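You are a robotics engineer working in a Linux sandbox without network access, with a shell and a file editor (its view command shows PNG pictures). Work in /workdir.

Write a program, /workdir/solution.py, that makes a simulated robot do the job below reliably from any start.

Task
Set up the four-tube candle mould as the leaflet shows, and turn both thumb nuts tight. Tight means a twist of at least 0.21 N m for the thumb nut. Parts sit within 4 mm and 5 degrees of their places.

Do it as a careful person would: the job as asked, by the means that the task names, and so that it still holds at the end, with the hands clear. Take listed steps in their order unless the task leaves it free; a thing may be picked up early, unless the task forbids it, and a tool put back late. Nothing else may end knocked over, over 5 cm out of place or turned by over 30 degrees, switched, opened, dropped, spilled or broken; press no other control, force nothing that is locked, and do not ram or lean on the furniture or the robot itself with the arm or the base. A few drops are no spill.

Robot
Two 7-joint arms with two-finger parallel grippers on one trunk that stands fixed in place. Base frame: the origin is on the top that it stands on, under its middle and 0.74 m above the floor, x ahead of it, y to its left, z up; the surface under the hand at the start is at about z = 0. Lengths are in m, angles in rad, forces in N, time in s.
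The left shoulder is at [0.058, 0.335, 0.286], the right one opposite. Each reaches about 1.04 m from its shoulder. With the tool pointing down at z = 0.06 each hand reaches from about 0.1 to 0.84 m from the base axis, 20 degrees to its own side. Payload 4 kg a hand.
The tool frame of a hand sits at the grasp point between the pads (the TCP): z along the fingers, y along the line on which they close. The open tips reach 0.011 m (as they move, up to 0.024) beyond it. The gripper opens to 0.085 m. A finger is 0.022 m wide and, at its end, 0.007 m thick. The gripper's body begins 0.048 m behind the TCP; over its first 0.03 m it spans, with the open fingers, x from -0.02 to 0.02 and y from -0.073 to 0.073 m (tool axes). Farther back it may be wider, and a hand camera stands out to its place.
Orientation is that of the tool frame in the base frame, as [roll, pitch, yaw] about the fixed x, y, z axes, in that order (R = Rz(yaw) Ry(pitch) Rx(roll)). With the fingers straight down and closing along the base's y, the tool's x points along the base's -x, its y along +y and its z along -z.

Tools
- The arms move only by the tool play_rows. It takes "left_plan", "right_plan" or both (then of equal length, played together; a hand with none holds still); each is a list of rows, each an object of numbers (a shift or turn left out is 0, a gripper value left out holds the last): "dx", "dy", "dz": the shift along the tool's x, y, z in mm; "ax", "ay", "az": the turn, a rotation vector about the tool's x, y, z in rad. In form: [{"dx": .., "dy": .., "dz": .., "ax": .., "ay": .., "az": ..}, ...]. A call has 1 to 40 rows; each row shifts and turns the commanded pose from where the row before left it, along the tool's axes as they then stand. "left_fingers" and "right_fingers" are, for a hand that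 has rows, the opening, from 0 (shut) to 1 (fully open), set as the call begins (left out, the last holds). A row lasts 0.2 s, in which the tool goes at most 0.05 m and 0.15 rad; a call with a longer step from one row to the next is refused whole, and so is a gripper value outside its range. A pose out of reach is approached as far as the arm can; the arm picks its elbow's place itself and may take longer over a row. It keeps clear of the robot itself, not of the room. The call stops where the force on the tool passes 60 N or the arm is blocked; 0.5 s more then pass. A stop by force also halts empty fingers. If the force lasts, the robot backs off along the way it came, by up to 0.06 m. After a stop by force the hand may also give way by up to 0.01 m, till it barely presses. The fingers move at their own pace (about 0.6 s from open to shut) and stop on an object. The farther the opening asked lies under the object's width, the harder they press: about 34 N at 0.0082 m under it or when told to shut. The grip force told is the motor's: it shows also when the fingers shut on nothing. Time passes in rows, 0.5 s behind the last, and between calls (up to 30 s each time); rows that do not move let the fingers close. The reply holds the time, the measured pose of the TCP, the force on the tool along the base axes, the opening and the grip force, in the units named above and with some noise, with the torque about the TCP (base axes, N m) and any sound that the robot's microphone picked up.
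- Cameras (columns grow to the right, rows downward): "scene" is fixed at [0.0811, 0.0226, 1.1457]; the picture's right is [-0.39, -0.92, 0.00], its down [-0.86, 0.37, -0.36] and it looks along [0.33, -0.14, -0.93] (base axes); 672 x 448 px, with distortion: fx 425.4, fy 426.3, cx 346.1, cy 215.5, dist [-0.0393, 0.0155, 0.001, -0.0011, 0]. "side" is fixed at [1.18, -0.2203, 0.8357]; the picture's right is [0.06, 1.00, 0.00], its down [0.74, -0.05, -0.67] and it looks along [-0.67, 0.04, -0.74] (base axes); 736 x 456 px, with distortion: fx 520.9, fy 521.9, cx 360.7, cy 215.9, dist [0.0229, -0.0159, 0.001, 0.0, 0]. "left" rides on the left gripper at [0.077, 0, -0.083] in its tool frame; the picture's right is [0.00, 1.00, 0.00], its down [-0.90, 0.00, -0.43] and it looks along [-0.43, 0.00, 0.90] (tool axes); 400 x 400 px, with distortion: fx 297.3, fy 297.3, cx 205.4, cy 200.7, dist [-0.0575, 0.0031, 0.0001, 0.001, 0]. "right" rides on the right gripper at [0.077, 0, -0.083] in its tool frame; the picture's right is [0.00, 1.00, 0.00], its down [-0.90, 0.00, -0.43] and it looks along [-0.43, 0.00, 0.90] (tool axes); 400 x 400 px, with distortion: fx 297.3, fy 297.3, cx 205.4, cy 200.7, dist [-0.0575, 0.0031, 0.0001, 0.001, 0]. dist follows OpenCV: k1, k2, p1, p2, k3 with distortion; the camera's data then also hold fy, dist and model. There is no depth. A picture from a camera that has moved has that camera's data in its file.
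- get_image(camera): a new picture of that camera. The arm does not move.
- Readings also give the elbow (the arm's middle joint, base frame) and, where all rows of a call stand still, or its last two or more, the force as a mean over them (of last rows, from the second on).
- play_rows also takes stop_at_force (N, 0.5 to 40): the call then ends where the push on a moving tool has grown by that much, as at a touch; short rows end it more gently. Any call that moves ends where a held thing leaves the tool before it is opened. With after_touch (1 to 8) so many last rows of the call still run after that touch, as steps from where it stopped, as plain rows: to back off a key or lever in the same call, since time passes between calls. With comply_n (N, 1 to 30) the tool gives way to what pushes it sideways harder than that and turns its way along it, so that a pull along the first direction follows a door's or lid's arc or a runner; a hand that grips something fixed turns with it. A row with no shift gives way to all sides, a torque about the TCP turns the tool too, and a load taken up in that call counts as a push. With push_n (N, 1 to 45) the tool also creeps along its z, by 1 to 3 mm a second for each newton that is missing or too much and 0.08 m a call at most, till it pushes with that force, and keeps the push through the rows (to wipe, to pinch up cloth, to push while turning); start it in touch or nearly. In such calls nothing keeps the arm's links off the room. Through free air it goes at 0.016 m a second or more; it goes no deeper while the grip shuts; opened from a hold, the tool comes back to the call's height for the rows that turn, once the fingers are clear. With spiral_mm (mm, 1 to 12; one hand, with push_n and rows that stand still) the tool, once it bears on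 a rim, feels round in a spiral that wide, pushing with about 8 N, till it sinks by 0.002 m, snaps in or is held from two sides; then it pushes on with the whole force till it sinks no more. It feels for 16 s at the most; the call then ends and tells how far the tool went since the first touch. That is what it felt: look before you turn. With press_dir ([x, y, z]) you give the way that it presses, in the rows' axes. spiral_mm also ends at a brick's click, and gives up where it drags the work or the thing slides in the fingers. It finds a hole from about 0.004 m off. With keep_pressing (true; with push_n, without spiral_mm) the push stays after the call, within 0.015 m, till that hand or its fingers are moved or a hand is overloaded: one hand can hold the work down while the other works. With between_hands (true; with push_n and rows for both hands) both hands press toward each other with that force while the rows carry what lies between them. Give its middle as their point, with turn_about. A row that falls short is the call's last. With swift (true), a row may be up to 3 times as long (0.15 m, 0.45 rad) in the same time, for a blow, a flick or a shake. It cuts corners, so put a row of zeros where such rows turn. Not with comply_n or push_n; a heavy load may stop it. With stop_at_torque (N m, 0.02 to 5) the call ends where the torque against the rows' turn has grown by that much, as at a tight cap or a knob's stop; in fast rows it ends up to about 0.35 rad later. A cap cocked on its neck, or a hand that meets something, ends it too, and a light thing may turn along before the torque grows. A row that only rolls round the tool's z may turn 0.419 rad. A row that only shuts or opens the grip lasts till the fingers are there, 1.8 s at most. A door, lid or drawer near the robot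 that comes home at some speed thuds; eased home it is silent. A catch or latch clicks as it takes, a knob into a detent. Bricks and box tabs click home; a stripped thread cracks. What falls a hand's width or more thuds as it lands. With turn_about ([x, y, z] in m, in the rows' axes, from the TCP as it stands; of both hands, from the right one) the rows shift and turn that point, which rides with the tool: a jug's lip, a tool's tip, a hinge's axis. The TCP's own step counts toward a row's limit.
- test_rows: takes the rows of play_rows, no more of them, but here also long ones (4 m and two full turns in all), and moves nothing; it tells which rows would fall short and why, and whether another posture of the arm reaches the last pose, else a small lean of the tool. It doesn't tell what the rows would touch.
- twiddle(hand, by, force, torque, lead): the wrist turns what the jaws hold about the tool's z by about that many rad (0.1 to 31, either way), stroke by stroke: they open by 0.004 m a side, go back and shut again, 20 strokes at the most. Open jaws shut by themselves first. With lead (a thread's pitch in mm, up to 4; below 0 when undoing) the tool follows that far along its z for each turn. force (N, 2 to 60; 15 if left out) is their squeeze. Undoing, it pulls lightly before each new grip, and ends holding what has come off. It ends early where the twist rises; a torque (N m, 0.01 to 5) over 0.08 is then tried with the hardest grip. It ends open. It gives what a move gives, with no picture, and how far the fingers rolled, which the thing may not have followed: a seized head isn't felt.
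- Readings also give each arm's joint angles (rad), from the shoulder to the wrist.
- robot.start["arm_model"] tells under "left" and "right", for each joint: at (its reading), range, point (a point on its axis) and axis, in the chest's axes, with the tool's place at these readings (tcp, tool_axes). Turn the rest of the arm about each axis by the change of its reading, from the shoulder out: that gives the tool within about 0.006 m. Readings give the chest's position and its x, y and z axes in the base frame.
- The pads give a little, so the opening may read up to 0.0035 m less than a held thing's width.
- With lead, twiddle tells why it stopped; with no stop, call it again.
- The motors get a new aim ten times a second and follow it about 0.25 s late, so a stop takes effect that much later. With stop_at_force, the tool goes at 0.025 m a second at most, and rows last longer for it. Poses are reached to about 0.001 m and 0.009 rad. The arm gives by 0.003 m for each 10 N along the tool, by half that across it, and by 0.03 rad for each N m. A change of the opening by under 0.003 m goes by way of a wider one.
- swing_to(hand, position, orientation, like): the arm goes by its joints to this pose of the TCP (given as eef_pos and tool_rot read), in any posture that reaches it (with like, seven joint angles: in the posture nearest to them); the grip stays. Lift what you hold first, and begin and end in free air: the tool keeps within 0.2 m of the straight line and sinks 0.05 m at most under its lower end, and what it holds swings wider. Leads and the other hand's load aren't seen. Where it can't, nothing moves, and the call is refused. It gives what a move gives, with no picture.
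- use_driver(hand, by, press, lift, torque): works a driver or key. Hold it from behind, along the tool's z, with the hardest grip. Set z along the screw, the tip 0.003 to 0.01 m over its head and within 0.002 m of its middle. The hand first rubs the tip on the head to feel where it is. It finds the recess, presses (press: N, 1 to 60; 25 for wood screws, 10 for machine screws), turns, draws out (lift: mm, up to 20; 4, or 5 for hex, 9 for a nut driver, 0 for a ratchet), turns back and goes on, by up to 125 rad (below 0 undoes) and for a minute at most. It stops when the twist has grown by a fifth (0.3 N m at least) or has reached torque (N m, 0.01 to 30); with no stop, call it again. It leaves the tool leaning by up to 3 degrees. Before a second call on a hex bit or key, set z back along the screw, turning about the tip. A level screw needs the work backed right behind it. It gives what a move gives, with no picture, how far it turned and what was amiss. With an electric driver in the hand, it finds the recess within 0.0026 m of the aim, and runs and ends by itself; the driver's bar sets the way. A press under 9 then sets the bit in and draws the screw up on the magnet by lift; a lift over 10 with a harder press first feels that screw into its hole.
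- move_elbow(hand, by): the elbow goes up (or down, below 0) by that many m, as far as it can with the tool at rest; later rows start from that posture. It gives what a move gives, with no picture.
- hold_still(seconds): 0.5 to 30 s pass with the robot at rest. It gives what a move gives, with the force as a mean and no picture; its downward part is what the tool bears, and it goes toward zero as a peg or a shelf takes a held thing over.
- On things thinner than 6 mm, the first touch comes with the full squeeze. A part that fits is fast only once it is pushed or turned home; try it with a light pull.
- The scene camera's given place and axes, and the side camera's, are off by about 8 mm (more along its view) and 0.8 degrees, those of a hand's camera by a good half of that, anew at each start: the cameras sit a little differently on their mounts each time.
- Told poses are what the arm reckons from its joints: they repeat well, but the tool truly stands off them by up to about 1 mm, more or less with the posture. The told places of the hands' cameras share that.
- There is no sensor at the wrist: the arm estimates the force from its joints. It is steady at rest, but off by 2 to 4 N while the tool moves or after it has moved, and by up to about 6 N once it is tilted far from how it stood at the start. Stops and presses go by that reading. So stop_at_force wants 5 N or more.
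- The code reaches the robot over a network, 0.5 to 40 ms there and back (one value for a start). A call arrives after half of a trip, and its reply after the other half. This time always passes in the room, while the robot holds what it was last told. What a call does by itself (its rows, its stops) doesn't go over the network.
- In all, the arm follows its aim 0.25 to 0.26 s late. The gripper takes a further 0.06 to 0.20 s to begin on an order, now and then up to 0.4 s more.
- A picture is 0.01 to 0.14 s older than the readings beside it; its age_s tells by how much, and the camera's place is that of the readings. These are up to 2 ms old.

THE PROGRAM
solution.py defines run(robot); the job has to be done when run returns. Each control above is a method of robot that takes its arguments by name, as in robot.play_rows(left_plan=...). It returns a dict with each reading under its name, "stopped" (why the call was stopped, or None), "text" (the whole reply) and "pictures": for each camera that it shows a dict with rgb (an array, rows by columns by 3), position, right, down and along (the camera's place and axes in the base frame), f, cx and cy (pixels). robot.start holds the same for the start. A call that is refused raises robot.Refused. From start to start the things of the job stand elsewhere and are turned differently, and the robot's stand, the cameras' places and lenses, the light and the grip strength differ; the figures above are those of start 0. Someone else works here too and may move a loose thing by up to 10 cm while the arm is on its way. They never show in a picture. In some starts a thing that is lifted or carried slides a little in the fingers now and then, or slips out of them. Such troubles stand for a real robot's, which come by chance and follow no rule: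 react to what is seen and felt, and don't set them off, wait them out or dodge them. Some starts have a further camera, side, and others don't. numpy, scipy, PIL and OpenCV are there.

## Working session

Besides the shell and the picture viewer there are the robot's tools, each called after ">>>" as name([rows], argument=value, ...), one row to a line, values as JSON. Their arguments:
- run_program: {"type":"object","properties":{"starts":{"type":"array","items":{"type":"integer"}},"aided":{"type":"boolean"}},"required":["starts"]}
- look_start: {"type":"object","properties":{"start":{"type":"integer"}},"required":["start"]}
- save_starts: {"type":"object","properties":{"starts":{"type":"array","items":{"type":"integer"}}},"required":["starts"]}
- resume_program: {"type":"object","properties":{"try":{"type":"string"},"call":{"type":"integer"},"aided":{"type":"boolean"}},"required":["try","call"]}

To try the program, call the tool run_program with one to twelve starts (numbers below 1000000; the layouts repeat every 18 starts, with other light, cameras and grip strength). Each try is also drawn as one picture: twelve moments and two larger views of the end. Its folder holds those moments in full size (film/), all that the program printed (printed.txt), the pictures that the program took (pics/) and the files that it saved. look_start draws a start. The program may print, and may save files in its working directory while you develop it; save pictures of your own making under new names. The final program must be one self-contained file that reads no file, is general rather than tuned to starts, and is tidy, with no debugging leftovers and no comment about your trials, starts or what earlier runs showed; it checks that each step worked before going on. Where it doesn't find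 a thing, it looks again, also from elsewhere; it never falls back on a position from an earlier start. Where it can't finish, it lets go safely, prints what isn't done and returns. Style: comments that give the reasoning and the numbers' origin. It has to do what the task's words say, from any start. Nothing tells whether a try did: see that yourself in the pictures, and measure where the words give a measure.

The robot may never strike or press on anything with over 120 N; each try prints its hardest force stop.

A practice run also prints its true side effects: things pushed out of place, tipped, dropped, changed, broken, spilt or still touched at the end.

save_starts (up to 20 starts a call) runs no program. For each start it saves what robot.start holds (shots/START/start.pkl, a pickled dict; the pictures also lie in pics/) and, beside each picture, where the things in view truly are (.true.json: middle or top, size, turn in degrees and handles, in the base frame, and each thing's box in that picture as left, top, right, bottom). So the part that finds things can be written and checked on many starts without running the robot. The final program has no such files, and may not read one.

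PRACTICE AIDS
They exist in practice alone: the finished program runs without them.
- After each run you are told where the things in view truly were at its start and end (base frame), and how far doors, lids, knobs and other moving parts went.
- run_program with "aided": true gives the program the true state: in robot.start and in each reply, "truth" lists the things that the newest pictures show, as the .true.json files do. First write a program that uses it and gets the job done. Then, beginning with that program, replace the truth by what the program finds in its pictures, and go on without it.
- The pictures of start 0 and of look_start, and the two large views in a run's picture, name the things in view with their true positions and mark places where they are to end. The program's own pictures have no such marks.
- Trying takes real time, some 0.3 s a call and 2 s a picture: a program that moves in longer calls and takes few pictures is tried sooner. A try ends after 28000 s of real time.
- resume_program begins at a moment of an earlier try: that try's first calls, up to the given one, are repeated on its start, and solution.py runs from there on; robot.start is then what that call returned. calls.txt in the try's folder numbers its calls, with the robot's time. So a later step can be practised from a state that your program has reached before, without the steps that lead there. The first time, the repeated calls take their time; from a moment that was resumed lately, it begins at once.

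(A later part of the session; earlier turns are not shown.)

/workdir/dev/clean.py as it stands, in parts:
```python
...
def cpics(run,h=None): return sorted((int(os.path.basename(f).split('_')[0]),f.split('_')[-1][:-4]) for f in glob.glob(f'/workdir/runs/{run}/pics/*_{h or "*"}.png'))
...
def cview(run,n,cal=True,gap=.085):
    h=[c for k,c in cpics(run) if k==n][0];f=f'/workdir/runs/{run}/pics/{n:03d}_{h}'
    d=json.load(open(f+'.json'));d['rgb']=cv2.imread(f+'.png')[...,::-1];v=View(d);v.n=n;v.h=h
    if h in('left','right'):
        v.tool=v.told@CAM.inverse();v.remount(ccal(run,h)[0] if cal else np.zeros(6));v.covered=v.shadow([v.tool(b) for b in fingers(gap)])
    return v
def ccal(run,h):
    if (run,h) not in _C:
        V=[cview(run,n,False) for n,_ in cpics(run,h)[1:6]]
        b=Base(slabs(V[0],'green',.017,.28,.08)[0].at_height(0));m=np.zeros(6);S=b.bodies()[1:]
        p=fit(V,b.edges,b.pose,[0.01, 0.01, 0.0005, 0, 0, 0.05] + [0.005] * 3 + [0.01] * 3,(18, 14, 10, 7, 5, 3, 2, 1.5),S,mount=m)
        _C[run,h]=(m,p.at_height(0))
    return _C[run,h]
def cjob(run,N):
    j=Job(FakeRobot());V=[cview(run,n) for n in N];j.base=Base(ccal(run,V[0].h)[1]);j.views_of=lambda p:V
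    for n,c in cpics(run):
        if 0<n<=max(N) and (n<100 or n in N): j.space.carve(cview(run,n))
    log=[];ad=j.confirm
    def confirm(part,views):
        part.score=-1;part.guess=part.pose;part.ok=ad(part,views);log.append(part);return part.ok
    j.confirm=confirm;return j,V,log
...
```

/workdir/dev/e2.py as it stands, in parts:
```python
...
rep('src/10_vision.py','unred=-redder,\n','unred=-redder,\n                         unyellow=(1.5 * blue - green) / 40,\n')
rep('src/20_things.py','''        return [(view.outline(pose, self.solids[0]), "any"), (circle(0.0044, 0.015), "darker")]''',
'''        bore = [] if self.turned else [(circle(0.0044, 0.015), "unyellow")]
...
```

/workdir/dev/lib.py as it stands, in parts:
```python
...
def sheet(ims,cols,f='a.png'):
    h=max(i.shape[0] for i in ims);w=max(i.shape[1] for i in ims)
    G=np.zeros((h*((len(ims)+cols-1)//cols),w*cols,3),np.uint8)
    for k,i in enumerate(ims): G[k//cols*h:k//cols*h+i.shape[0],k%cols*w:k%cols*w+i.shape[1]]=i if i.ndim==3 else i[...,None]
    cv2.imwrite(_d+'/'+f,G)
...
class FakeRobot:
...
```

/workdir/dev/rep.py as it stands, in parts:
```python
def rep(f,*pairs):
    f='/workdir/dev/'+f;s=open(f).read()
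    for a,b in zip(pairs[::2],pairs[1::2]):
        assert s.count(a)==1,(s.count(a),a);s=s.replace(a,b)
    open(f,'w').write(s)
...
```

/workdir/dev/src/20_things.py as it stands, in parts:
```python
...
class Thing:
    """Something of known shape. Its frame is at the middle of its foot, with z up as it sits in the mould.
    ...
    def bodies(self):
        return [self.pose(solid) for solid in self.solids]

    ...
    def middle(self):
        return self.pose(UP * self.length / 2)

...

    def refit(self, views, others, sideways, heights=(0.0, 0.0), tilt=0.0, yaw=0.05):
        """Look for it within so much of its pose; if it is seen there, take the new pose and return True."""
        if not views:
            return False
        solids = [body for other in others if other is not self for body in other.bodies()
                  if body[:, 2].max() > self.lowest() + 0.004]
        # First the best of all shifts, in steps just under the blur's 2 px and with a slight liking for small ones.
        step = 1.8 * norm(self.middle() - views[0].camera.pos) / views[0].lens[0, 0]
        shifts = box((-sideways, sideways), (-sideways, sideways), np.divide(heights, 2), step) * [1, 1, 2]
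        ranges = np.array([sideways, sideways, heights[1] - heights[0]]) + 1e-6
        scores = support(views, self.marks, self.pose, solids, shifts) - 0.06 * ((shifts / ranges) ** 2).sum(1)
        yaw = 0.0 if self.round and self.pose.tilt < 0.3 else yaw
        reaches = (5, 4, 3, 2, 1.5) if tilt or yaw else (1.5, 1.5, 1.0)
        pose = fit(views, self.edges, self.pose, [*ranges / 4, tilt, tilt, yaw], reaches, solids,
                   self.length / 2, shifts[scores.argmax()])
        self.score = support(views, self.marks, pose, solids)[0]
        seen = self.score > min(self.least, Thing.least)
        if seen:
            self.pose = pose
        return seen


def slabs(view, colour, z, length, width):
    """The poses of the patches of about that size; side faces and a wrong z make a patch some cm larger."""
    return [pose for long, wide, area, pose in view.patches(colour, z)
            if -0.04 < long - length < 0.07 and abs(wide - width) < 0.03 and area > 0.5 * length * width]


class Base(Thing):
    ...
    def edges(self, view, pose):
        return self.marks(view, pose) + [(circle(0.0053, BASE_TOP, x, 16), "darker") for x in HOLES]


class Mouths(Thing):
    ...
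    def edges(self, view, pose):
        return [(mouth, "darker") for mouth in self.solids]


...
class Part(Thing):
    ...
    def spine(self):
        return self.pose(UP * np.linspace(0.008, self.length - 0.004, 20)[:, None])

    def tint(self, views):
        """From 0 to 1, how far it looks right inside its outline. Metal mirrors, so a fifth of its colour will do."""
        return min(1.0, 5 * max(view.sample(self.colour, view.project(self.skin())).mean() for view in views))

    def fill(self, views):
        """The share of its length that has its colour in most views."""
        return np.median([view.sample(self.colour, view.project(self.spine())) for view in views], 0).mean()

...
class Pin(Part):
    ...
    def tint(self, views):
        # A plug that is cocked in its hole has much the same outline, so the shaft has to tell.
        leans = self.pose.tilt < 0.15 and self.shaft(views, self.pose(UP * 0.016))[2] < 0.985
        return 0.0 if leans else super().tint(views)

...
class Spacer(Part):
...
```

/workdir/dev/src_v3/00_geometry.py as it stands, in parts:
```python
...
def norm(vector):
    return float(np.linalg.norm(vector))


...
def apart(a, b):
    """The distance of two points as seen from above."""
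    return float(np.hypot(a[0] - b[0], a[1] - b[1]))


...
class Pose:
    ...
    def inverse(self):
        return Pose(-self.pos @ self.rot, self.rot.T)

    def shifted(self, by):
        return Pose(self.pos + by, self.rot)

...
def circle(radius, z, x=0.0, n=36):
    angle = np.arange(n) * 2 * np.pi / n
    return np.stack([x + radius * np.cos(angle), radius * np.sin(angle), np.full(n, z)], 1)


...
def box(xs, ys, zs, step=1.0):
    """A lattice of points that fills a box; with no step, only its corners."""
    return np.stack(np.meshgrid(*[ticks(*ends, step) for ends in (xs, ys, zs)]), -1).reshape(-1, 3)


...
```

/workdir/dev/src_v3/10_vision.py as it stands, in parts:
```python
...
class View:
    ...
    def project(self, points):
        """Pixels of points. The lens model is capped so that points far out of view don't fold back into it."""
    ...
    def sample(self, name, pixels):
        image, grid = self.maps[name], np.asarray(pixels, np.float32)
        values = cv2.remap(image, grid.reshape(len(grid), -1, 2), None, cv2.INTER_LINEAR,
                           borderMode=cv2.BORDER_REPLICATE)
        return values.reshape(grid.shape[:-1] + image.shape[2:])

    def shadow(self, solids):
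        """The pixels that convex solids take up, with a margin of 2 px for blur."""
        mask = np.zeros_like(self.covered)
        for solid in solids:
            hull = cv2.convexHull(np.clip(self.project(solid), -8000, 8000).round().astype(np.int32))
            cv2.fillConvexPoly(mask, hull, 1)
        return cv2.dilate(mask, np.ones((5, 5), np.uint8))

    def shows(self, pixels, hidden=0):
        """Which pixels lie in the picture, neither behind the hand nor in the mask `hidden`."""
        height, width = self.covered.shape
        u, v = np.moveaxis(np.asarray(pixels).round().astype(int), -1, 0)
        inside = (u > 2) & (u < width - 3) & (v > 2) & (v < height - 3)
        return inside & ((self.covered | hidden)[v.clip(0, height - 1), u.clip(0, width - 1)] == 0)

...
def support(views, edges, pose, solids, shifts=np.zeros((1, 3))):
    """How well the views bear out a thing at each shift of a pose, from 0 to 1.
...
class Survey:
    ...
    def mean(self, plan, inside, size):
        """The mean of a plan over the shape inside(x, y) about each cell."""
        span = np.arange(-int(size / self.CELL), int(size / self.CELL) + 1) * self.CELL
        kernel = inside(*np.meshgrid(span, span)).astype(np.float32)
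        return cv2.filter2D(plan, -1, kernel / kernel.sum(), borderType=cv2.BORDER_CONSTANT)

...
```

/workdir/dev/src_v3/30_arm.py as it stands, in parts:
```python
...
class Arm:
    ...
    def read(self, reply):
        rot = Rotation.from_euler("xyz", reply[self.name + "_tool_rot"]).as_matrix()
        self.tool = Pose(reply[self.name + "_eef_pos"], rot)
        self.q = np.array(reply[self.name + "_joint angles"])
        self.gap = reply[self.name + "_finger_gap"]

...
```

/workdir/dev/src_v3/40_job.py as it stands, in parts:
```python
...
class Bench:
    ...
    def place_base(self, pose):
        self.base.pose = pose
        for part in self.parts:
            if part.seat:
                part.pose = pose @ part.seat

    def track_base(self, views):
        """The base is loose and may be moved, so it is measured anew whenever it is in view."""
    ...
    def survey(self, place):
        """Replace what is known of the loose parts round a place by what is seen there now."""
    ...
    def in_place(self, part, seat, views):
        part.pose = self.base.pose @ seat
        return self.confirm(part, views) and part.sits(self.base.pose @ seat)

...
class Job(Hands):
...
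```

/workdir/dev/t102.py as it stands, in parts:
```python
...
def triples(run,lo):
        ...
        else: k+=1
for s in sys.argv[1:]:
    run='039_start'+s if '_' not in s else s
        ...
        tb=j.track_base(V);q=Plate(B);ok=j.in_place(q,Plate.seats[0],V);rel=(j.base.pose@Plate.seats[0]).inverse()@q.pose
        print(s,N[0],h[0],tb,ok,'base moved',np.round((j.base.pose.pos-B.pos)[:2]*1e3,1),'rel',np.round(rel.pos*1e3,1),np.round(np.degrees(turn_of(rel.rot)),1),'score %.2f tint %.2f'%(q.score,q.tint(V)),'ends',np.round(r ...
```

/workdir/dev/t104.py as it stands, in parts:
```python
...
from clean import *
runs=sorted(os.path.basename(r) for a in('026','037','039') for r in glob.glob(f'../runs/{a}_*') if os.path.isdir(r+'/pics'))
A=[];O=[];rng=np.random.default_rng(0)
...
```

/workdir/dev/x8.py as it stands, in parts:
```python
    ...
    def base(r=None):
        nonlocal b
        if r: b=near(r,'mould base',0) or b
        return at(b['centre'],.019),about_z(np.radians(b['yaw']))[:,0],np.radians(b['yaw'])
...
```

View /workdir/dev/ends.png

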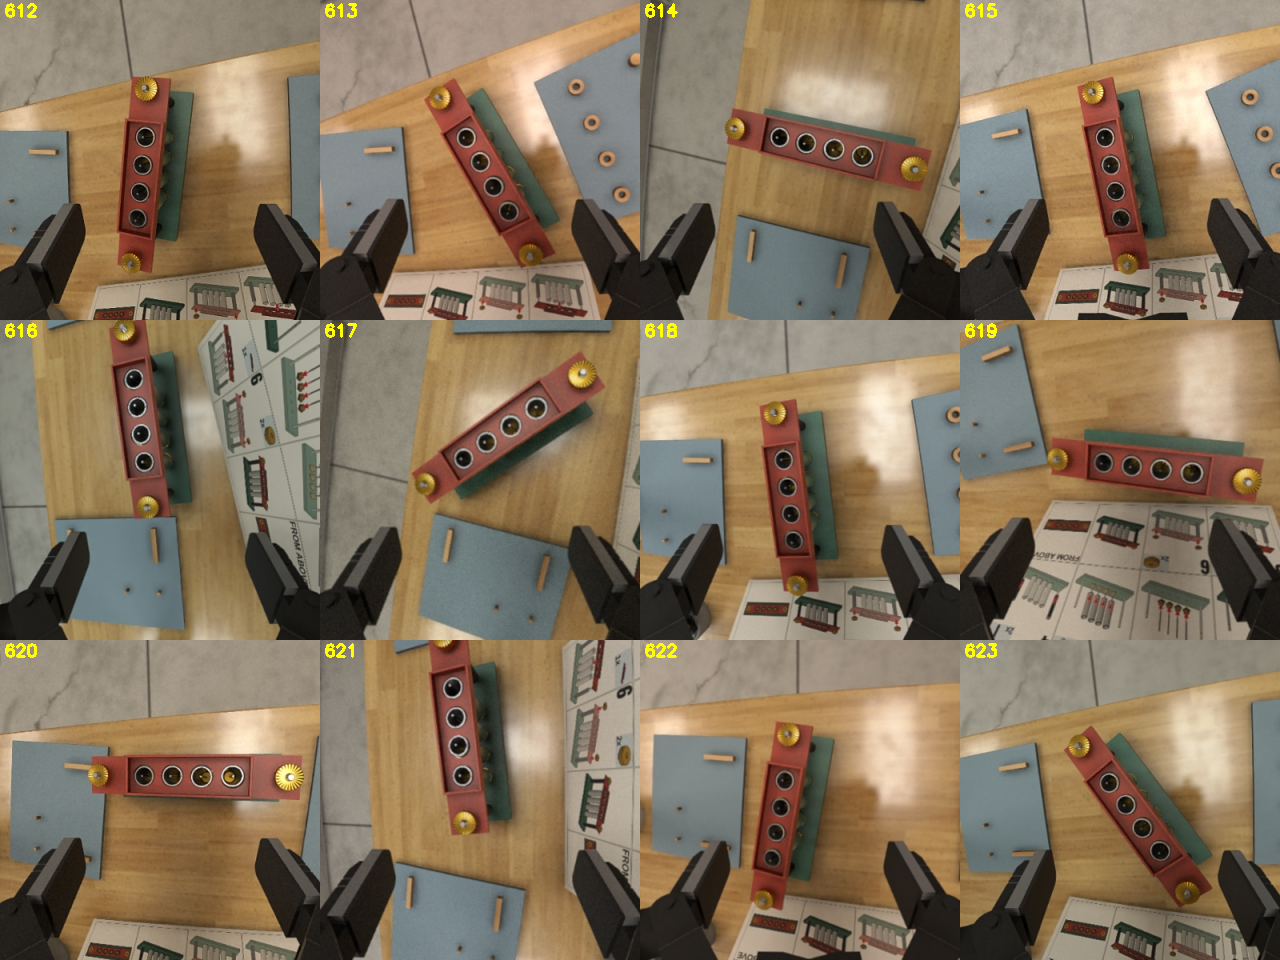

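```bash
cd /workdir/dev; export OMP_NUM_THREADS=1; python - <<'E'
s=open('t102.py').read();open('trip.py','w').write(s[:s.index('for s in sys.argv')])
E
cat > t106.py <<'E'
from trip import *
run='044_start620';B=ccal(run,'r')[1];st=min(Spacer.seats,key=lambda s:apart(B(s.pos),(.626,-.043)));ims=[]
for p,N in triples(run,485):
    if N[0]>650: break
    j=Job(FakeRobot());V=[cview(run,n) for n in N];j.base=Base(B);j.space.doubt=lambda *a:0
    for K in (Pin,Tube):
        for s in K.seats: q=K(B@s);q.seat=s;j.parts.append(q)
    tb=j.track_base(V);q=Spacer(B);ok=j.in_place(q,st,V);rel=(j.base.pose@st).inverse()@q.pose
    print(N,tb,ok,'base moved',np.round((j.base.pose.pos-B.pos)[:2]*1e3,1),'rel',np.round(rel.pos*1e3,1),'score %.2f tint %.2f'%(q.score,q.tint(V)),[round(float(v.sample('black',v.project(q.spine())).mean()),2) for v in V],[round(float(support([v],q.marks,q.pose,[])[0]),2) for v in V])
    if N[0] in(489,496,502,623,630):
        for v in V:
            c=v.project(q.middle()).astype(int);im=cv2.copyMakeBorder(cv2.imread(f'../runs/{run}/pics/{v.n:03d}_{v.h}.png'),60,60,60,60,0)[c[1]+15:c[1]+105,c[0]+15:c[0]+105];im=cv2.resize(im,(220,220),interpolation=cv2.INTER_CUBIC);cv2.putText(im,str(v.n),(4,16),0,.55,(0,255,255),2);ims.append(im)
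sheet(ims,6)
E
sed -i "s/ccal(run,'r')/ccal(run,'right')/" t106.py; python t106.py; sed -n 285,343p src/10_vision.py
```

```text
[489, 491, 493] True False base moved [-0.7  0.7] rel [-1.4  1.4 -3.5] score 0.49 tint 1.00 [1.0, 0.92, 0.92] [0.61, 0.83, 0.28]
[496, 498, 500] True True base moved [0.2 0.9] rel [-0.4  1.   0.8] score 0.55 tint 0.95 [0.94, 0.94, 0.99] [0.86, 0.85, 0.4]
[502, 504, 506] True True base moved [-0.8  0.5] rel [-1.8  1.3 -3.8] score 0.51 tint 0.94 [0.87, 0.95, 0.71] [0.59, 0.87, 0.34]
[508, 510, 512] True False base moved [-0.7  0.7] rel [-1.4  1.4 -3.6] score 0.49 tint 0.99 [1.0, 0.91, 0.94] [0.63, 0.82, 0.29]
[514, 517, 519] True True base moved [-0.7  0.6] rel [-2.1  1.5 -4.7] score 0.50 tint 0.95 [0.9, 0.96, 0.69] [0.58, 0.87, 0.32]
[521, 523, 525] True False base moved [-0.8  0.6] rel [-2.3  1.9 -5.2] score 0.44 tint 0.92 [0.87, 0.95, 0.8] [0.6, 0.86, 0.24]
[527, 529, 531] True False base moved [-0.8  0.6] rel [-1.1  1.1 -2.3] score 0.48 tint 0.99 [1.0, 0.91, 0.92] [0.64, 0.83, 0.28]
[533, 535, 537] True False base moved [-0.8  0.6] rel [-2.1  1.5 -5. ] score 0.48 tint 0.96 [0.92, 0.96, 0.8] [0.59, 0.87, 0.28]
[623, 625, 628] True True base moved [-0.5  1.5] rel [-2.9  1.3 -5.2] score 0.62 tint 1.00 [1.0, 0.29, 1.0] [0.91, 0.5, 0.69]
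[630, 632, 634] True False base moved [-1.   0.4] rel [-2.1  1.2 -4.5] score 0.49 tint 0.95 [0.9, 0.96, 0.72] [0.61, 0.87, 0.32]
[636, 638, 640] True False base moved [-0.9  0.5] rel [-1.5  1.1 -3.5] score 0.48 tint 0.99 [1.0, 0.9, 0.94] [0.61, 0.82, 0.29]
[642, 644, 646] True True base moved [-0.9  0.7] rel [-0.5  0.2 -0.8] score 0.77 tint 0.98 [0.93, 0.98, 0.59] [0.56, 0.89, 0.81]
[648, 650, 652] True False base moved [-1.   0.6] rel [-2.2  1.6 -4.6] score 0.42 tint 0.92 [0.88, 0.94, 0.7] [0.6, 0.86, 0.22]
            across = (np.eye(3) - np.outer(ray, ray)) * share.mean() ** 2
            normal, right = normal + across, right + across @ view.camera.pos
        return np.linalg.solve(normal, right)

    def bar_score(self, plan, angle, radius, length):
        """How far a plan is high in a bar about each cell and low to both its sides and beyond its ends."""
        c, s, half = np.cos(angle), np.sin(angle), length / 2

        def strip(side, start, end):
            return self.mean(plan, lambda x, y: (start <= abs(c * x + s * y)) & (abs(c * x + s * y) < end)
                             & (abs((c * y - s * x) / radius - side) < 0.7), half + 0.015)

        left, bar, right = [strip(side, 0.0, half) for side in (-2, 0, 2)]
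        return bar - 0.75 * np.maximum(left, right) - 0.25 * strip(0, half + 0.002, half + 0.014)

    def bars(self, name, radius, length, levels=(0.02, 0.04), most=5):
        """Guesses for the middle of a long thing that lies or leans, with x along it."""
        angles = np.arange(24) * np.pi / 24
        for z in levels:
            plan = np.mean([view.sample(name, view.project(self.grid + UP * z)) for view in self.views], 0)
            scores = [self.bar_score(plan, angle, radius, length) for angle in angles]
            for cell in self.peaks(np.max(scores, 0), 0.15, 0.04, most):
                yaw = angles[np.argmax([score[cell] for score in scores])]
                slope = np.arcsin(np.clip(2 * (z - 0.02) / length, 0, 0.7))  # with one end on the table
                for pitch in {0.0, slope, -slope}:
                    yield Pose(at(self.grid[cell], z - 0.004), about_z(yaw) @ turn([0, pitch, 0]))

    def clearings(self, radius):
        """Places on the table or on a board with nothing on them, and no edge, within a radius."""
        for name, z in (("wood", 0.0), ("blue", BOARD)):
            bare = (cv2.blur(self.plans(name, z).max(0), (3, 3)) > 0.5).astype(np.uint8)
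            room = cv2.distanceTransform(np.pad(bare, 1), cv2.DIST_L2, 3)[1:-1, 1:-1] * self.CELL
            yield from (at(spot, z) for spot in self.spots(room, radius, 0.08)[:5])


class Space:
    """The air up to 0.3 m over the table, as far as the arms reach.

    A cell is free once a camera has seen the table, a board or a part through it. The leaflet, and anything else
    that stands about, thus stays in doubt and is kept clear of without being recognised.
    """

    CELL, CORNER, SHAPE = 0.02, np.array([-0.3, -1.1, 0.01]), (75, 110, 15)

    def __init__(self):
        self.cells = np.moveaxis(np.indices(self.SHAPE), 0, -1) * self.CELL + self.CORNER
        self.free = np.zeros(self.SHAPE, bool)

    def carve(self, view):
        ground = np.max([view.maps[name] for name in ("wood", "blue", "green", "red", "brass")], 0) > 0.5
        size = int(0.07 * view.lens[0, 0] / view.camera.pos[2]) | 1  # wipes out what is no wider than a tube
        other = cv2.medianBlur((~ground).astype(np.uint8), size)
        self.free |= view.shows(view.project(self.cells), other)

    def doubt(self, points):
        """The share of the points that are not known to be in free air."""
        low = points[points[:, 2] < self.CELL * self.SHAPE[2]]
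        cells = np.clip(((low - self.CORNER) / self.CELL).round().astype(int), 0, np.array(self.SHAPE) - 1)
        return (~self.free[tuple(cells.T)]).sum() / len(points)
```

View /workdir/dev/a.png

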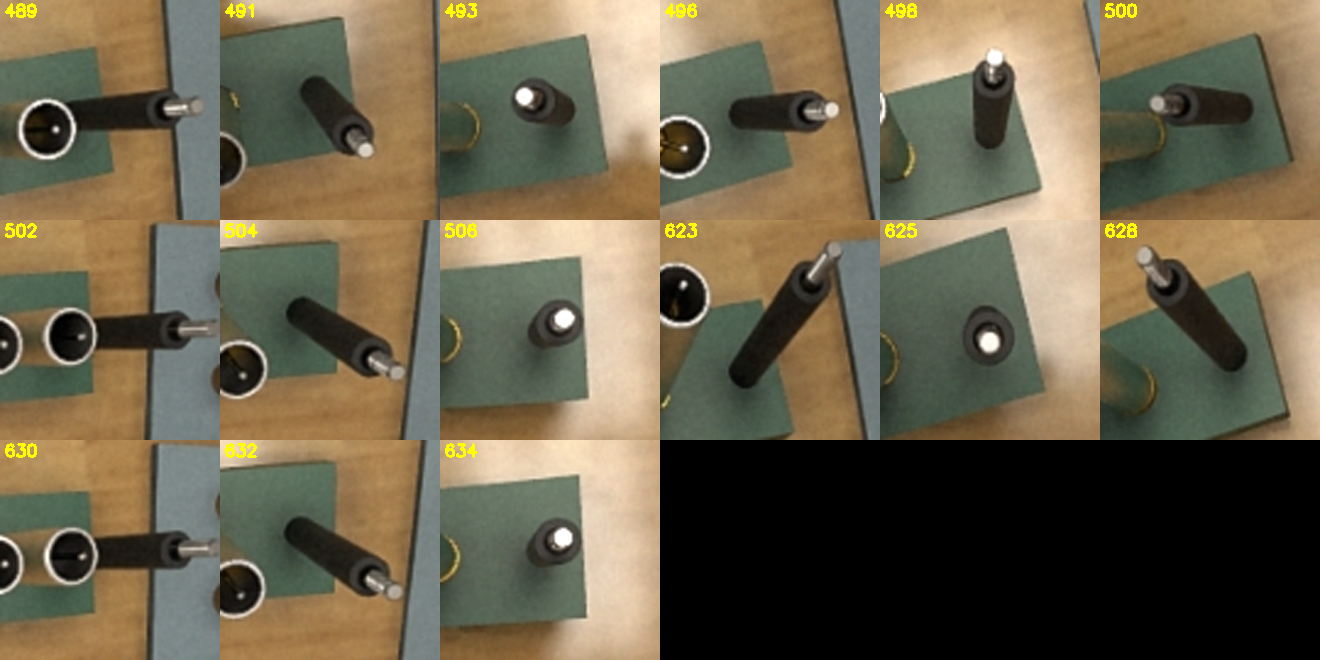

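```bash
cd /workdir/dev; export OMP_NUM_THREADS=1; grep -n "^def ticks" -A8 src/00_geometry.py; grep -n "^def box" -A5 src/00_geometry.py; head -12 lib.py; cat > t107.py <<'E'
# seated spacers in all clean runs, with variants of refit
from trip import *
import lib,inspect,gc
src=open('src/20_things.py').read();i=src.index('    def refit(self, views, others');body=src[i:src.index('\n\ndef slabs')]
def variant(*p):
    s=body
    for a,b in zip(p[::2],p[1::2]): assert a in s;s=s.replace(a,b)
    g=dict(vars(lib));exec('class X:\n'+s,g);return g['X'].refit
Z=('        ranges = np','        shifts = np.vstack([np.zeros(3), shifts])\n        ranges = np')
VAR=[variant(),variant(*Z),variant('(1.5, 1.5, 1.0)','(2.5, 2, 1.5, 1.0)'),variant(*Z,'step = 1.8','step = 1.2')]
runs=sorted(os.path.basename(r) for a in('037','039','044') for r in glob.glob(f'../runs/{a}_*') if os.path.isdir(r+'/pics'));R=[]
for run in runs[int(sys.argv[1])::2]:
    c=0
    for p,N in triples(run,300):
        h=dict(cpics(run))[N[0]];B=ccal(run,h)[1]
        if apart(p,B.pos)>.07: continue
        V=[cview(run,n) for n in N]
        if V[0].sample('red',V[0].project(B([[.1,0,.142],[-.1,0,.142]]))).mean()>.4 and V[1].sample('red',V[1].project(B([[.1,0,.142],[-.1,0,.142]]))).mean()>.4: break
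        j=Job(FakeRobot());j.base=Base(B);j.space.doubt=lambda *a:0
        for K in (Pin,Tube):
            for s in K.seats: q=K(B@s);q.seat=s;j.parts.append(q)
        for st in Spacer.seats:
            if Spacer(B@st).fill(V)<.8: continue
            row=[]
            for f in VAR:
                Thing.refit=f;j.place_base(B);j.track_base(V);q=Spacer(B);ok=j.in_place(q,st,V);rel=(j.base.pose@st).inverse()@q.pose;row.append([ok,q.score,norm(rel.pos[:2])*1e3,rel.pos[2]*1e3])
            Thing.refit=VAR[0];R.append(row)
            if min(r[1] for r in row)<.6 or not all(r[0] for r in row): print(run,N[0],*['%d %.2f %.1f %.1f |'%tuple(r) for r in row],flush=True)
    gc.collect()
R=np.array(R,float);print(len(R),R[:,:,0].mean(0),np.percentile(R[:,:,1],[0,5,50],axis=0))
E
(timeout 500 python t107.py 0 > o0.txt 2>&1 & timeout 500 python t107.py 1 > o1.txt 2>&1; wait); cat o0.txt o1.txt
```

```text
123:def ticks(low, high, step):
124-    """From low to high, both included, in equal steps no longer than `step`."""
125-    return np.linspace(low, high, int(np.ceil((high - low) / step)) + 1)
126-
127-
128-def circle(radius, z, x=0.0, n=36):
129-    angle = np.arange(n) * 2 * np.pi / n
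130-    return np.stack([x + radius * np.cos(angle), radius * np.sin(angle), np.full(n, z)], 1)
131-
138:def box(xs, ys, zs, step=1.0):
139-    """A lattice of points that fills a box; with no step, only its corners."""
140-    return np.stack(np.meshgrid(*[ticks(*ends, step) for ends in (xs, ys, zs)]), -1).reshape(-1, 3)
141-
142-
143-def stretches(loop, keep):
import glob as _g,pickle,json,sys,os
_d=os.path.dirname(os.path.abspath(__file__))
for _f in sorted(_g.glob(_d+'/src/*.py')): exec(compile(open(_f).read(),_f,'exec'))
from tags import tags,load
import glob
np.set_printoptions(precision=2,suppress=True,linewidth=200)
def tool_of(d,h): return Pose(d['last'][h+'_eef_pos'],Rotation.from_euler('xyz',d['last'][h+'_tool_rot']).as_matrix())
def show(v,loops=(),sc=2,crop=None,mask=None):
    im=np.clip(v.rgb-6,0,255).astype(np.uint8)[...,::-1].copy();o=np.zeros(2)
    if mask is not None: im[cv2.morphologyEx(mask,cv2.MORPH_GRADIENT,np.ones((2,2),np.uint8))>0]=(255,0,255)
    if crop is not None:
        c,r=crop;o=np.round(c)-r;im=cv2.getRectSubPix(im,(2*r+1,2*r+1),tuple(map(float,np.round(c))))
037_start502 304 0 0.34 0.0 0.0 | 0 0.32 0.0 0.0 | 0 0.37 0.0 0.0 | 0 0.32 0.0 0.0 |
037_start502 334 0 0.44 0.0 0.0 | 0 0.44 0.0 0.0 | 0 0.44 0.0 0.0 | 0 0.40 0.0 0.0 |
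037_start504 309 0 0.17 0.0 0.0 | 0 0.19 0.0 0.0 | 0 0.13 0.0 0.0 | 0 0.16 0.0 0.0 |
037_start504 444 0 0.22 0.0 0.0 | 0 0.22 0.0 0.0 | 0 0.22 0.0 0.0 | 0 0.19 0.0 0.0 |
037_start504 450 0 0.21 0.0 0.0 | 0 0.21 0.0 0.0 | 0 0.22 0.0 0.0 | 0 0.25 0.0 0.0 |
037_start504 484 0 0.19 0.0 0.0 | 0 0.19 0.0 0.0 | 0 0.19 0.0 0.0 | 0 0.19 0.0 0.0 |
037_start504 597 0 0.20 0.0 0.0 | 0 0.20 0.0 0.0 | 0 0.20 0.0 0.0 | 0 0.23 0.0 0.0 |
037_start504 739 0 0.13 0.0 0.0 | 0 0.13 0.0 0.0 | 0 0.12 0.0 0.0 | 0 0.13 0.0 0.0 |
039_start604 312 0 0.23 0.0 0.0 | 0 0.23 0.0 0.0 | 0 0.23 0.0 0.0 | 0 0.20 0.0 0.0 |
039_start604 342 0 0.07 0.0 0.0 | 0 0.08 0.0 0.0 | 0 0.12 0.0 0.0 | 0 0.10 0.0 0.0 |
039_start606 302 0 0.20 0.0 0.0 | 0 0.20 0.0 0.0 | 0 0.18 0.0 0.0 | 0 0.20 0.0 0.0 |
039_start610 330 0 0.42 0.0 0.0 | 0 0.43 0.0 0.0 | 0 0.37 0.0 0.0 | 0 0.42 0.0 0.0 |
044_start612 302 0 0.22 0.0 0.0 | 0 0.23 0.0 0.0 | 0 0.27 0.0 0.0 | 0 0.23 0.0 0.0 |
044_start614 334 0 0.19 0.0 0.0 | 0 0.12 0.0 0.0 | 0 0.10 0.0 0.0 | 0 0.20 0.0 0.0 |
044_start618 304 0 0.15 0.0 0.0 | 0 0.22 0.0 0.0 | 0 0.14 0.0 0.0 | 0 0.20 0.0 0.0 |
044_start620 489 0 0.49 2.0 -3.5 | 0 0.49 2.0 -3.5 | 0 0.49 1.9 -3.4 | 0 0.49 1.9 -3.4 |
044_start620 502 1 0.51 2.2 -3.8 | 1 0.52 2.2 -3.8 | 1 0.50 2.2 -4.0 | 1 0.51 2.2 -3.9 |
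044_start620 508 0 0.49 2.0 -3.6 | 0 0.49 2.1 -3.7 | 0 0.49 2.0 -3.6 | 0 0.49 2.0 -3.4 |
044_start620 514 1 0.50 2.6 -4.7 | 1 0.50 2.6 -4.7 | 0 0.48 2.8 -5.0 | 1 0.51 2.6 -4.9 |
044_start620 521 0 0.44 3.0 -5.2 | 0 0.44 3.0 -5.2 | 0 0.44 2.9 -5.1 | 0 0.44 3.0 -5.3 |
044_start620 527 0 0.48 1.6 -2.3 | 0 0.48 1.6 -2.4 | 0 0.48 1.6 -2.3 | 0 0.48 1.6 -2.4 |
044_start620 533 0 0.48 2.6 -5.0 | 0 0.48 2.6 -5.0 | 0 0.47 2.6 -5.1 | 0 0.47 2.6 -4.9 |
044_start620 630 0 0.49 2.4 -4.5 | 0 0.49 2.4 -4.4 | 0 0.49 2.5 -4.7 | 0 0.50 2.5 -4.5 |
044_start620 636 0 0.48 1.9 -3.5 | 0 0.48 1.8 -3.5 | 0 0.48 1.8 -3.2 | 0 0.49 1.8 -3.3 |
044_start620 642 1 0.77 0.5 -0.8 | 1 0.76 0.5 -0.6 | 0 0.49 2.7 -4.4 | 1 0.76 0.5 -0.6 |
044_start620 648 0 0.42 2.7 -4.6 | 0 0.42 2.7 -4.5 | 0 0.42 2.8 -4.7 | 0 0.43 2.7 -4.7 |
044_start622 304 0 0.21 0.0 0.0 | 0 0.23 0.0 0.0 | 0 0.22 0.0 0.0 | 0 0.20 0.0 0.0 |
044_start622 342 0 0.07 0.0 0.0 | 0 0.10 0.0 0.0 | 0 0.04 0.0 0.0 | 0 0.10 0.0 0.0 |
044_start622 387 0 0.16 0.0 0.0 | 0 0.16 0.0 0.0 | 0 0.16 0.0 0.0 | 0 0.17 0.0 0.0 |
83 [0.69 0.69 0.66 0.69] [[0.07 0.08 0.04 0.1 ]
 [0.16 0.16 0.13 0.17]
 [0.78 0.77 0.77 0.77]]
044_start615 303 0 0.22 0.0 0.0 | 0 0.23 0.0 0.0 | 0 0.24 0.0 0.0 | 0 0.22 0.0 0.0 |
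58 [0.98 0.98 0.98 0.98] [[0.22 0.23 0.24 0.22]
 [0.69 0.69 0.69 0.68]
 [0.81 0.81 0.82 0.81]]
```

```bash
cd /workdir/dev; export OMP_NUM_THREADS=1; cat > t108.py <<'E'
from trip import *
run='044_start620';B=ccal(run,'right')[1];st=min(Spacer.seats,key=lambda s:apart(B(s.pos),(.626,-.043)));ims=[]
for N in ([489,491,493],[521,523,525]):
    j=Job(FakeRobot());V=[cview(run,n) for n in N];j.base=Base(B);j.space.doubt=lambda *a:0
    for K in (Pin,Tube):
        for s in K.seats: q=K(B@s);q.seat=s;j.parts.append(q)
    j.track_base(V);q=Spacer(B);j.in_place(q,st,V);P0=j.base.pose@st;S=[b for o in j.parts for b in o.bodies()]
    print(support(V,q.marks,P0,S),support(V,q.marks,q.pose,S),support(V,q.marks,P0,S,box((-.006,.006),(-.006,.006),(-.005,.0045),.0024)*[1,1,2]).max())
    for v in V:
        c=v.project(q.middle()).round().astype(int);R=40;K=5.5
        im=cv2.resize(cv2.imread(f'../runs/{run}/pics/{v.n:03d}_{v.h}.png')[c[1]-R:c[1]+R,c[0]-R:c[0]+R],None,fx=K,fy=K,interpolation=cv2.INTER_CUBIC);H=v.shadow(S)
        for P,col in((P0,(0,255,0)),(q.pose,(0,0,255))):
            px=v.project(P(q.edges(v,P)[0][0]))
            for u in px[v.shows(px,H)]: cv2.circle(im,tuple(((u-c+R+.5)*K).astype(int).tolist()),2,col,-1)
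        ims.append(im)
sheet(ims,3)
E
python t108.py
```

```text
[0.67] [0.49] 0.6695333294107062
[0.72] [0.48] 0.7213813236989075
```

View /workdir/dev/a.png

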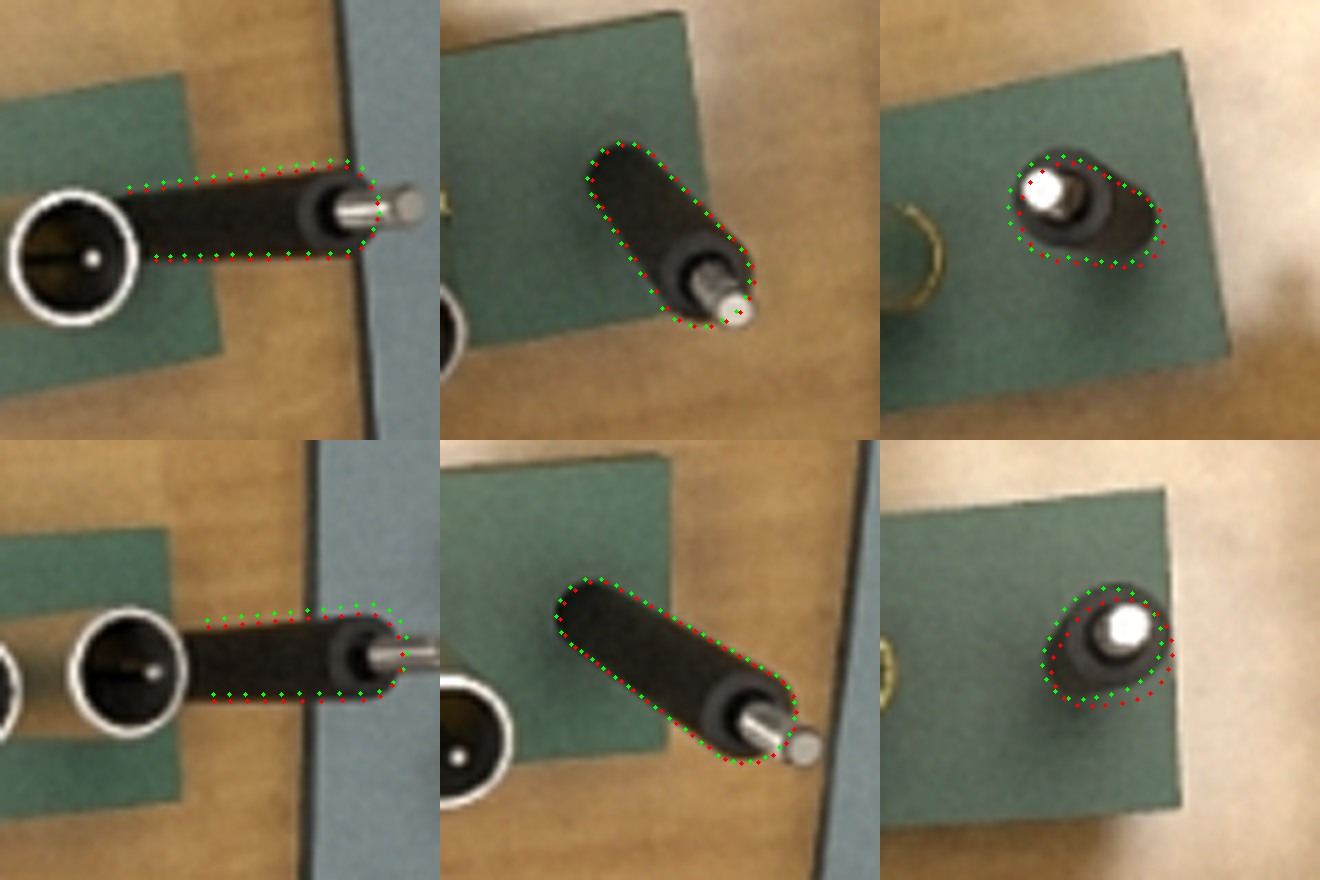

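```bash
cd /workdir/dev; export OMP_NUM_THREADS=1; python - <<'E'
from rep import rep
rep('src/20_things.py','''        self.score = support(views, self.marks, pose, solids)[0]
        seen =''','''        self.score = support(views, self.marks, pose, solids)[0]
        # Where views disagree by 2 px, the fit sides with some and loses the rest; a clear first match then stands.
        if len(views) > 1 and scores.max() > max(0.6, self.score + 0.1):
            pose, self.score = self.pose.shifted(shifts[scores.argmax()]), scores.max()
        seen =''')
s=open('t107.py').read();i=s.index('VAR=');j=s.index('\n',i)
s=s[:i]+"VAR=[variant('len(views) > 1','False'),variant()]"+s[j:]
s=s.replace("if min(r[1] for r in row)<.6 or not all(r[0] for r in row)","if row[0]!=row[1]")
open('t109.py','w').write(s)
E
cat > t110.py <<'E'
# every survey of the clean runs that had recoveries: where does the new rule change what is kept?
from trip import *
import lib,gc
src=open('src/20_things.py').read();i=src.index('    def refit(self, views, others');body=src[i:src.index('\n\ndef slabs')]
HIT=[];g=dict(vars(lib),HIT=HIT);exec('class X:\n'+body.replace("            pose, self.score = self.pose.shifted","            HIT.append((self,self.score,scores.max(),norm(pose.pos-self.pose.pos-shifts[scores.argmax()]),pose.tilt,self.pose.tilt))\n            pose, self.score = self.pose.shifted"),g);Thing.refit=g['X'].refit
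runs=['044_start%d'%s for s in(613,614,619,620,622,623)]+['039_start%d'%s for s in(600,604)]+['037_start%d'%s for s in(504,508)];n=0
for run in runs[int(sys.argv[1])::2]:
    for k,(p,N) in enumerate(list(triples(run,40))[::2]):
        lib.STEPS=(Pin,Tube,Spacer,Plate,Nut)[[0,1,2,4][k%4]:]
        j,V,log=cjob(run,N);HIT.clear();j.survey(p);n+=1
        for q,a,b,d,t1,t0 in HIT: print(run,N[0],q.name,np.round(q.middle(),3),'fit %.2f coarse %.2f  %.1f mm tilt %.0f/%.0f'%(a,b,d*1e3,np.degrees(t1),np.degrees(t0)),'kept' if q in j.parts else '',flush=True)
        gc.collect()
print(n)
E
(timeout 200 python t109.py 0 > o0.txt 2>&1 & timeout 200 python t109.py 1 > o1.txt 2>&1; wait); cat o0.txt o1.txt; (timeout 420 python t110.py 0 > o0.txt 2>&1 & timeout 420 python t110.py 1 > o1.txt 2>&1; wait); cat o0.txt o1.txt
```

```text
044_start620 489 0 0.49 2.0 -3.5 | 1 0.67 1.7 -0.5 |
044_start620 502 1 0.51 2.2 -3.8 | 1 0.78 1.7 -5.2 |
044_start620 508 0 0.49 2.0 -3.6 | 1 0.63 1.7 -0.5 |
044_start620 514 1 0.50 2.6 -4.7 | 1 0.77 1.7 -5.2 |
044_start620 521 0 0.44 3.0 -5.2 | 1 0.73 1.7 -5.2 |
044_start620 527 0 0.48 1.6 -2.3 | 1 0.66 1.7 -0.5 |
044_start620 533 0 0.48 2.6 -5.0 | 1 0.75 1.7 -5.2 |
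044_start620 630 0 0.49 2.4 -4.5 | 1 0.77 1.7 -5.2 |
044_start620 636 0 0.48 1.9 -3.5 | 1 0.61 1.7 -0.5 |
044_start620 648 0 0.42 2.7 -4.6 | 1 0.74 1.7 -5.2 |
83 [0.69 0.78] [[0.07 0.07]
 [0.16 0.16]
 [0.78 0.78]]
58 [0.98 0.98] [[0.22 0.22]
 [0.69 0.69]
 [0.81 0.81]]
044_start613 176 thumb nut [ 0.53 -0.14  0.02] fit 0.37 coarse 0.65  6.7 mm tilt 81/90 kept
044_start613 176 thumb nut [ 0.56 -0.07  0.02] fit 0.41 coarse 0.64  1.4 mm tilt 89/90 kept
044_start613 596 mould base [ 0.55 -0.09  0.  ] fit 0.45 coarse 0.60  1.2 mm tilt 0/0 
044_start613 681 mould base [ 0.55 -0.09  0.  ] fit 0.46 coarse 0.60  1.1 mm tilt 0/0 
044_start619 195 thumb nut [ 0.44 -0.1   0.02] fit 0.44 coarse 0.62  3.3 mm tilt 100/90 kept
044_start622 533 mould base [0.4  0.03 0.  ] fit 0.45 coarse 0.65  1.0 mm tilt 0/0 
039_start600 155 thumb nut [ 0.4  -0.04  0.02] fit 0.48 coarse 0.62  2.2 mm tilt 92/90 
039_start600 155 thumb nut [0.47 0.04 0.01] fit 0.44 coarse 0.63  5.6 mm tilt 76/90 
039_start600 155 thumb nut [0.47 0.05 0.02] fit 0.46 coarse 0.63  4.0 mm tilt 79/90 kept
037_start504 185 thumb nut [ 0.48 -0.01  0.01] fit 0.46 coarse 0.62  6.4 mm tilt 76/90 kept
037_start504 331 thumb nut [0.52 0.02 0.01] fit 0.46 coarse 0.61  8.4 mm tilt 76/90 kept
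037_start504 331 thumb nut [0.55 0.03 0.02] fit 0.52 coarse 0.64  2.5 mm tilt 76/90 kept
044_start614 183 thumb nut [0.48 0.04 0.02] fit 0.48 coarse 0.61  6.7 mm tilt 79/90 
044_start620 41 spacer sleeve [0.24 0.23 0.07] fit 0.74 coarse 0.90  2.1 mm tilt 0/0 kept
044_start620 41 spacer sleeve [0.19 0.19 0.07] fit 0.72 coarse 0.85  2.3 mm tilt 0/0 kept
044_start620 338 wick pin [0.58 0.   0.09] fit 0.47 coarse 0.66  4.9 mm tilt 0/0 kept
044_start620 404 tube [0.53 0.06 0.08] fit 0.44 coarse 0.65  5.8 mm tilt 0/0 kept
044_start620 514 spacer sleeve [ 0.62 -0.04  0.08] fit 0.47 coarse 0.61  4.7 mm tilt 0/0 kept
044_start620 648 spacer sleeve [ 0.62 -0.04  0.08] fit 0.41 coarse 0.62  4.8 mm tilt 0/0 kept
044_start623 214 thumb nut [ 0.5  -0.05  0.02] fit 0.34 coarse 0.61  3.5 mm tilt 97/90 kept
044_start623 575 thumb nut [ 0.47 -0.15  0.15] fit 0.68 coarse 0.83  5.0 mm tilt 0/0 
044_start623 575 thumb nut [ 0.47 -0.15  0.15] fit 0.67 coarse 0.78  4.0 mm tilt 0/0 
039_start604 210 thumb nut [0.42 0.04 0.01] fit 0.36 coarse 0.63  3.6 mm tilt 75/90 kept
039_start604 210 thumb nut [0.42 0.04 0.02] fit 0.41 coarse 0.60  4.4 mm tilt 104/90 
039_start604 312 thumb nut [0.39 0.02 0.02] fit 0.48 coarse 0.63  2.8 mm tilt 79/90 
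039_start604 312 thumb nut [0.39 0.02 0.02] fit 0.35 coarse 0.64  7.2 mm tilt 84/90 kept
103
```

```bash
cd /workdir && cmp solution.py dev/final_v4.py && echo same && wc solution.py && python -m py_compile solution.py && grep -nE "open\(|imwrite|pickle|np\.load|np\.save|truth|TODO|debug|start [0-9]|trial|earlier run" solution.py; grep -n "^import\|^from" solution.py; grep -n "print(" solution.py | head -50
```

```text
same
 1942 12570 98232 solution.py
15:from contextlib import suppress
16:from itertools import chain, product
18:import cv2
19:import numpy as np
20:from scipy.spatial.transform import Rotation
1802:        print(f"Trying once more: {trouble}.")
1837:        print(f"Looking again: {trouble}.")
1936:        print(f"Stopped: {trouble}.")
1942:    print(f"Not done: {', '.join(undone)}." if undone else "The mould is set up and both thumb nuts are tight.")
```

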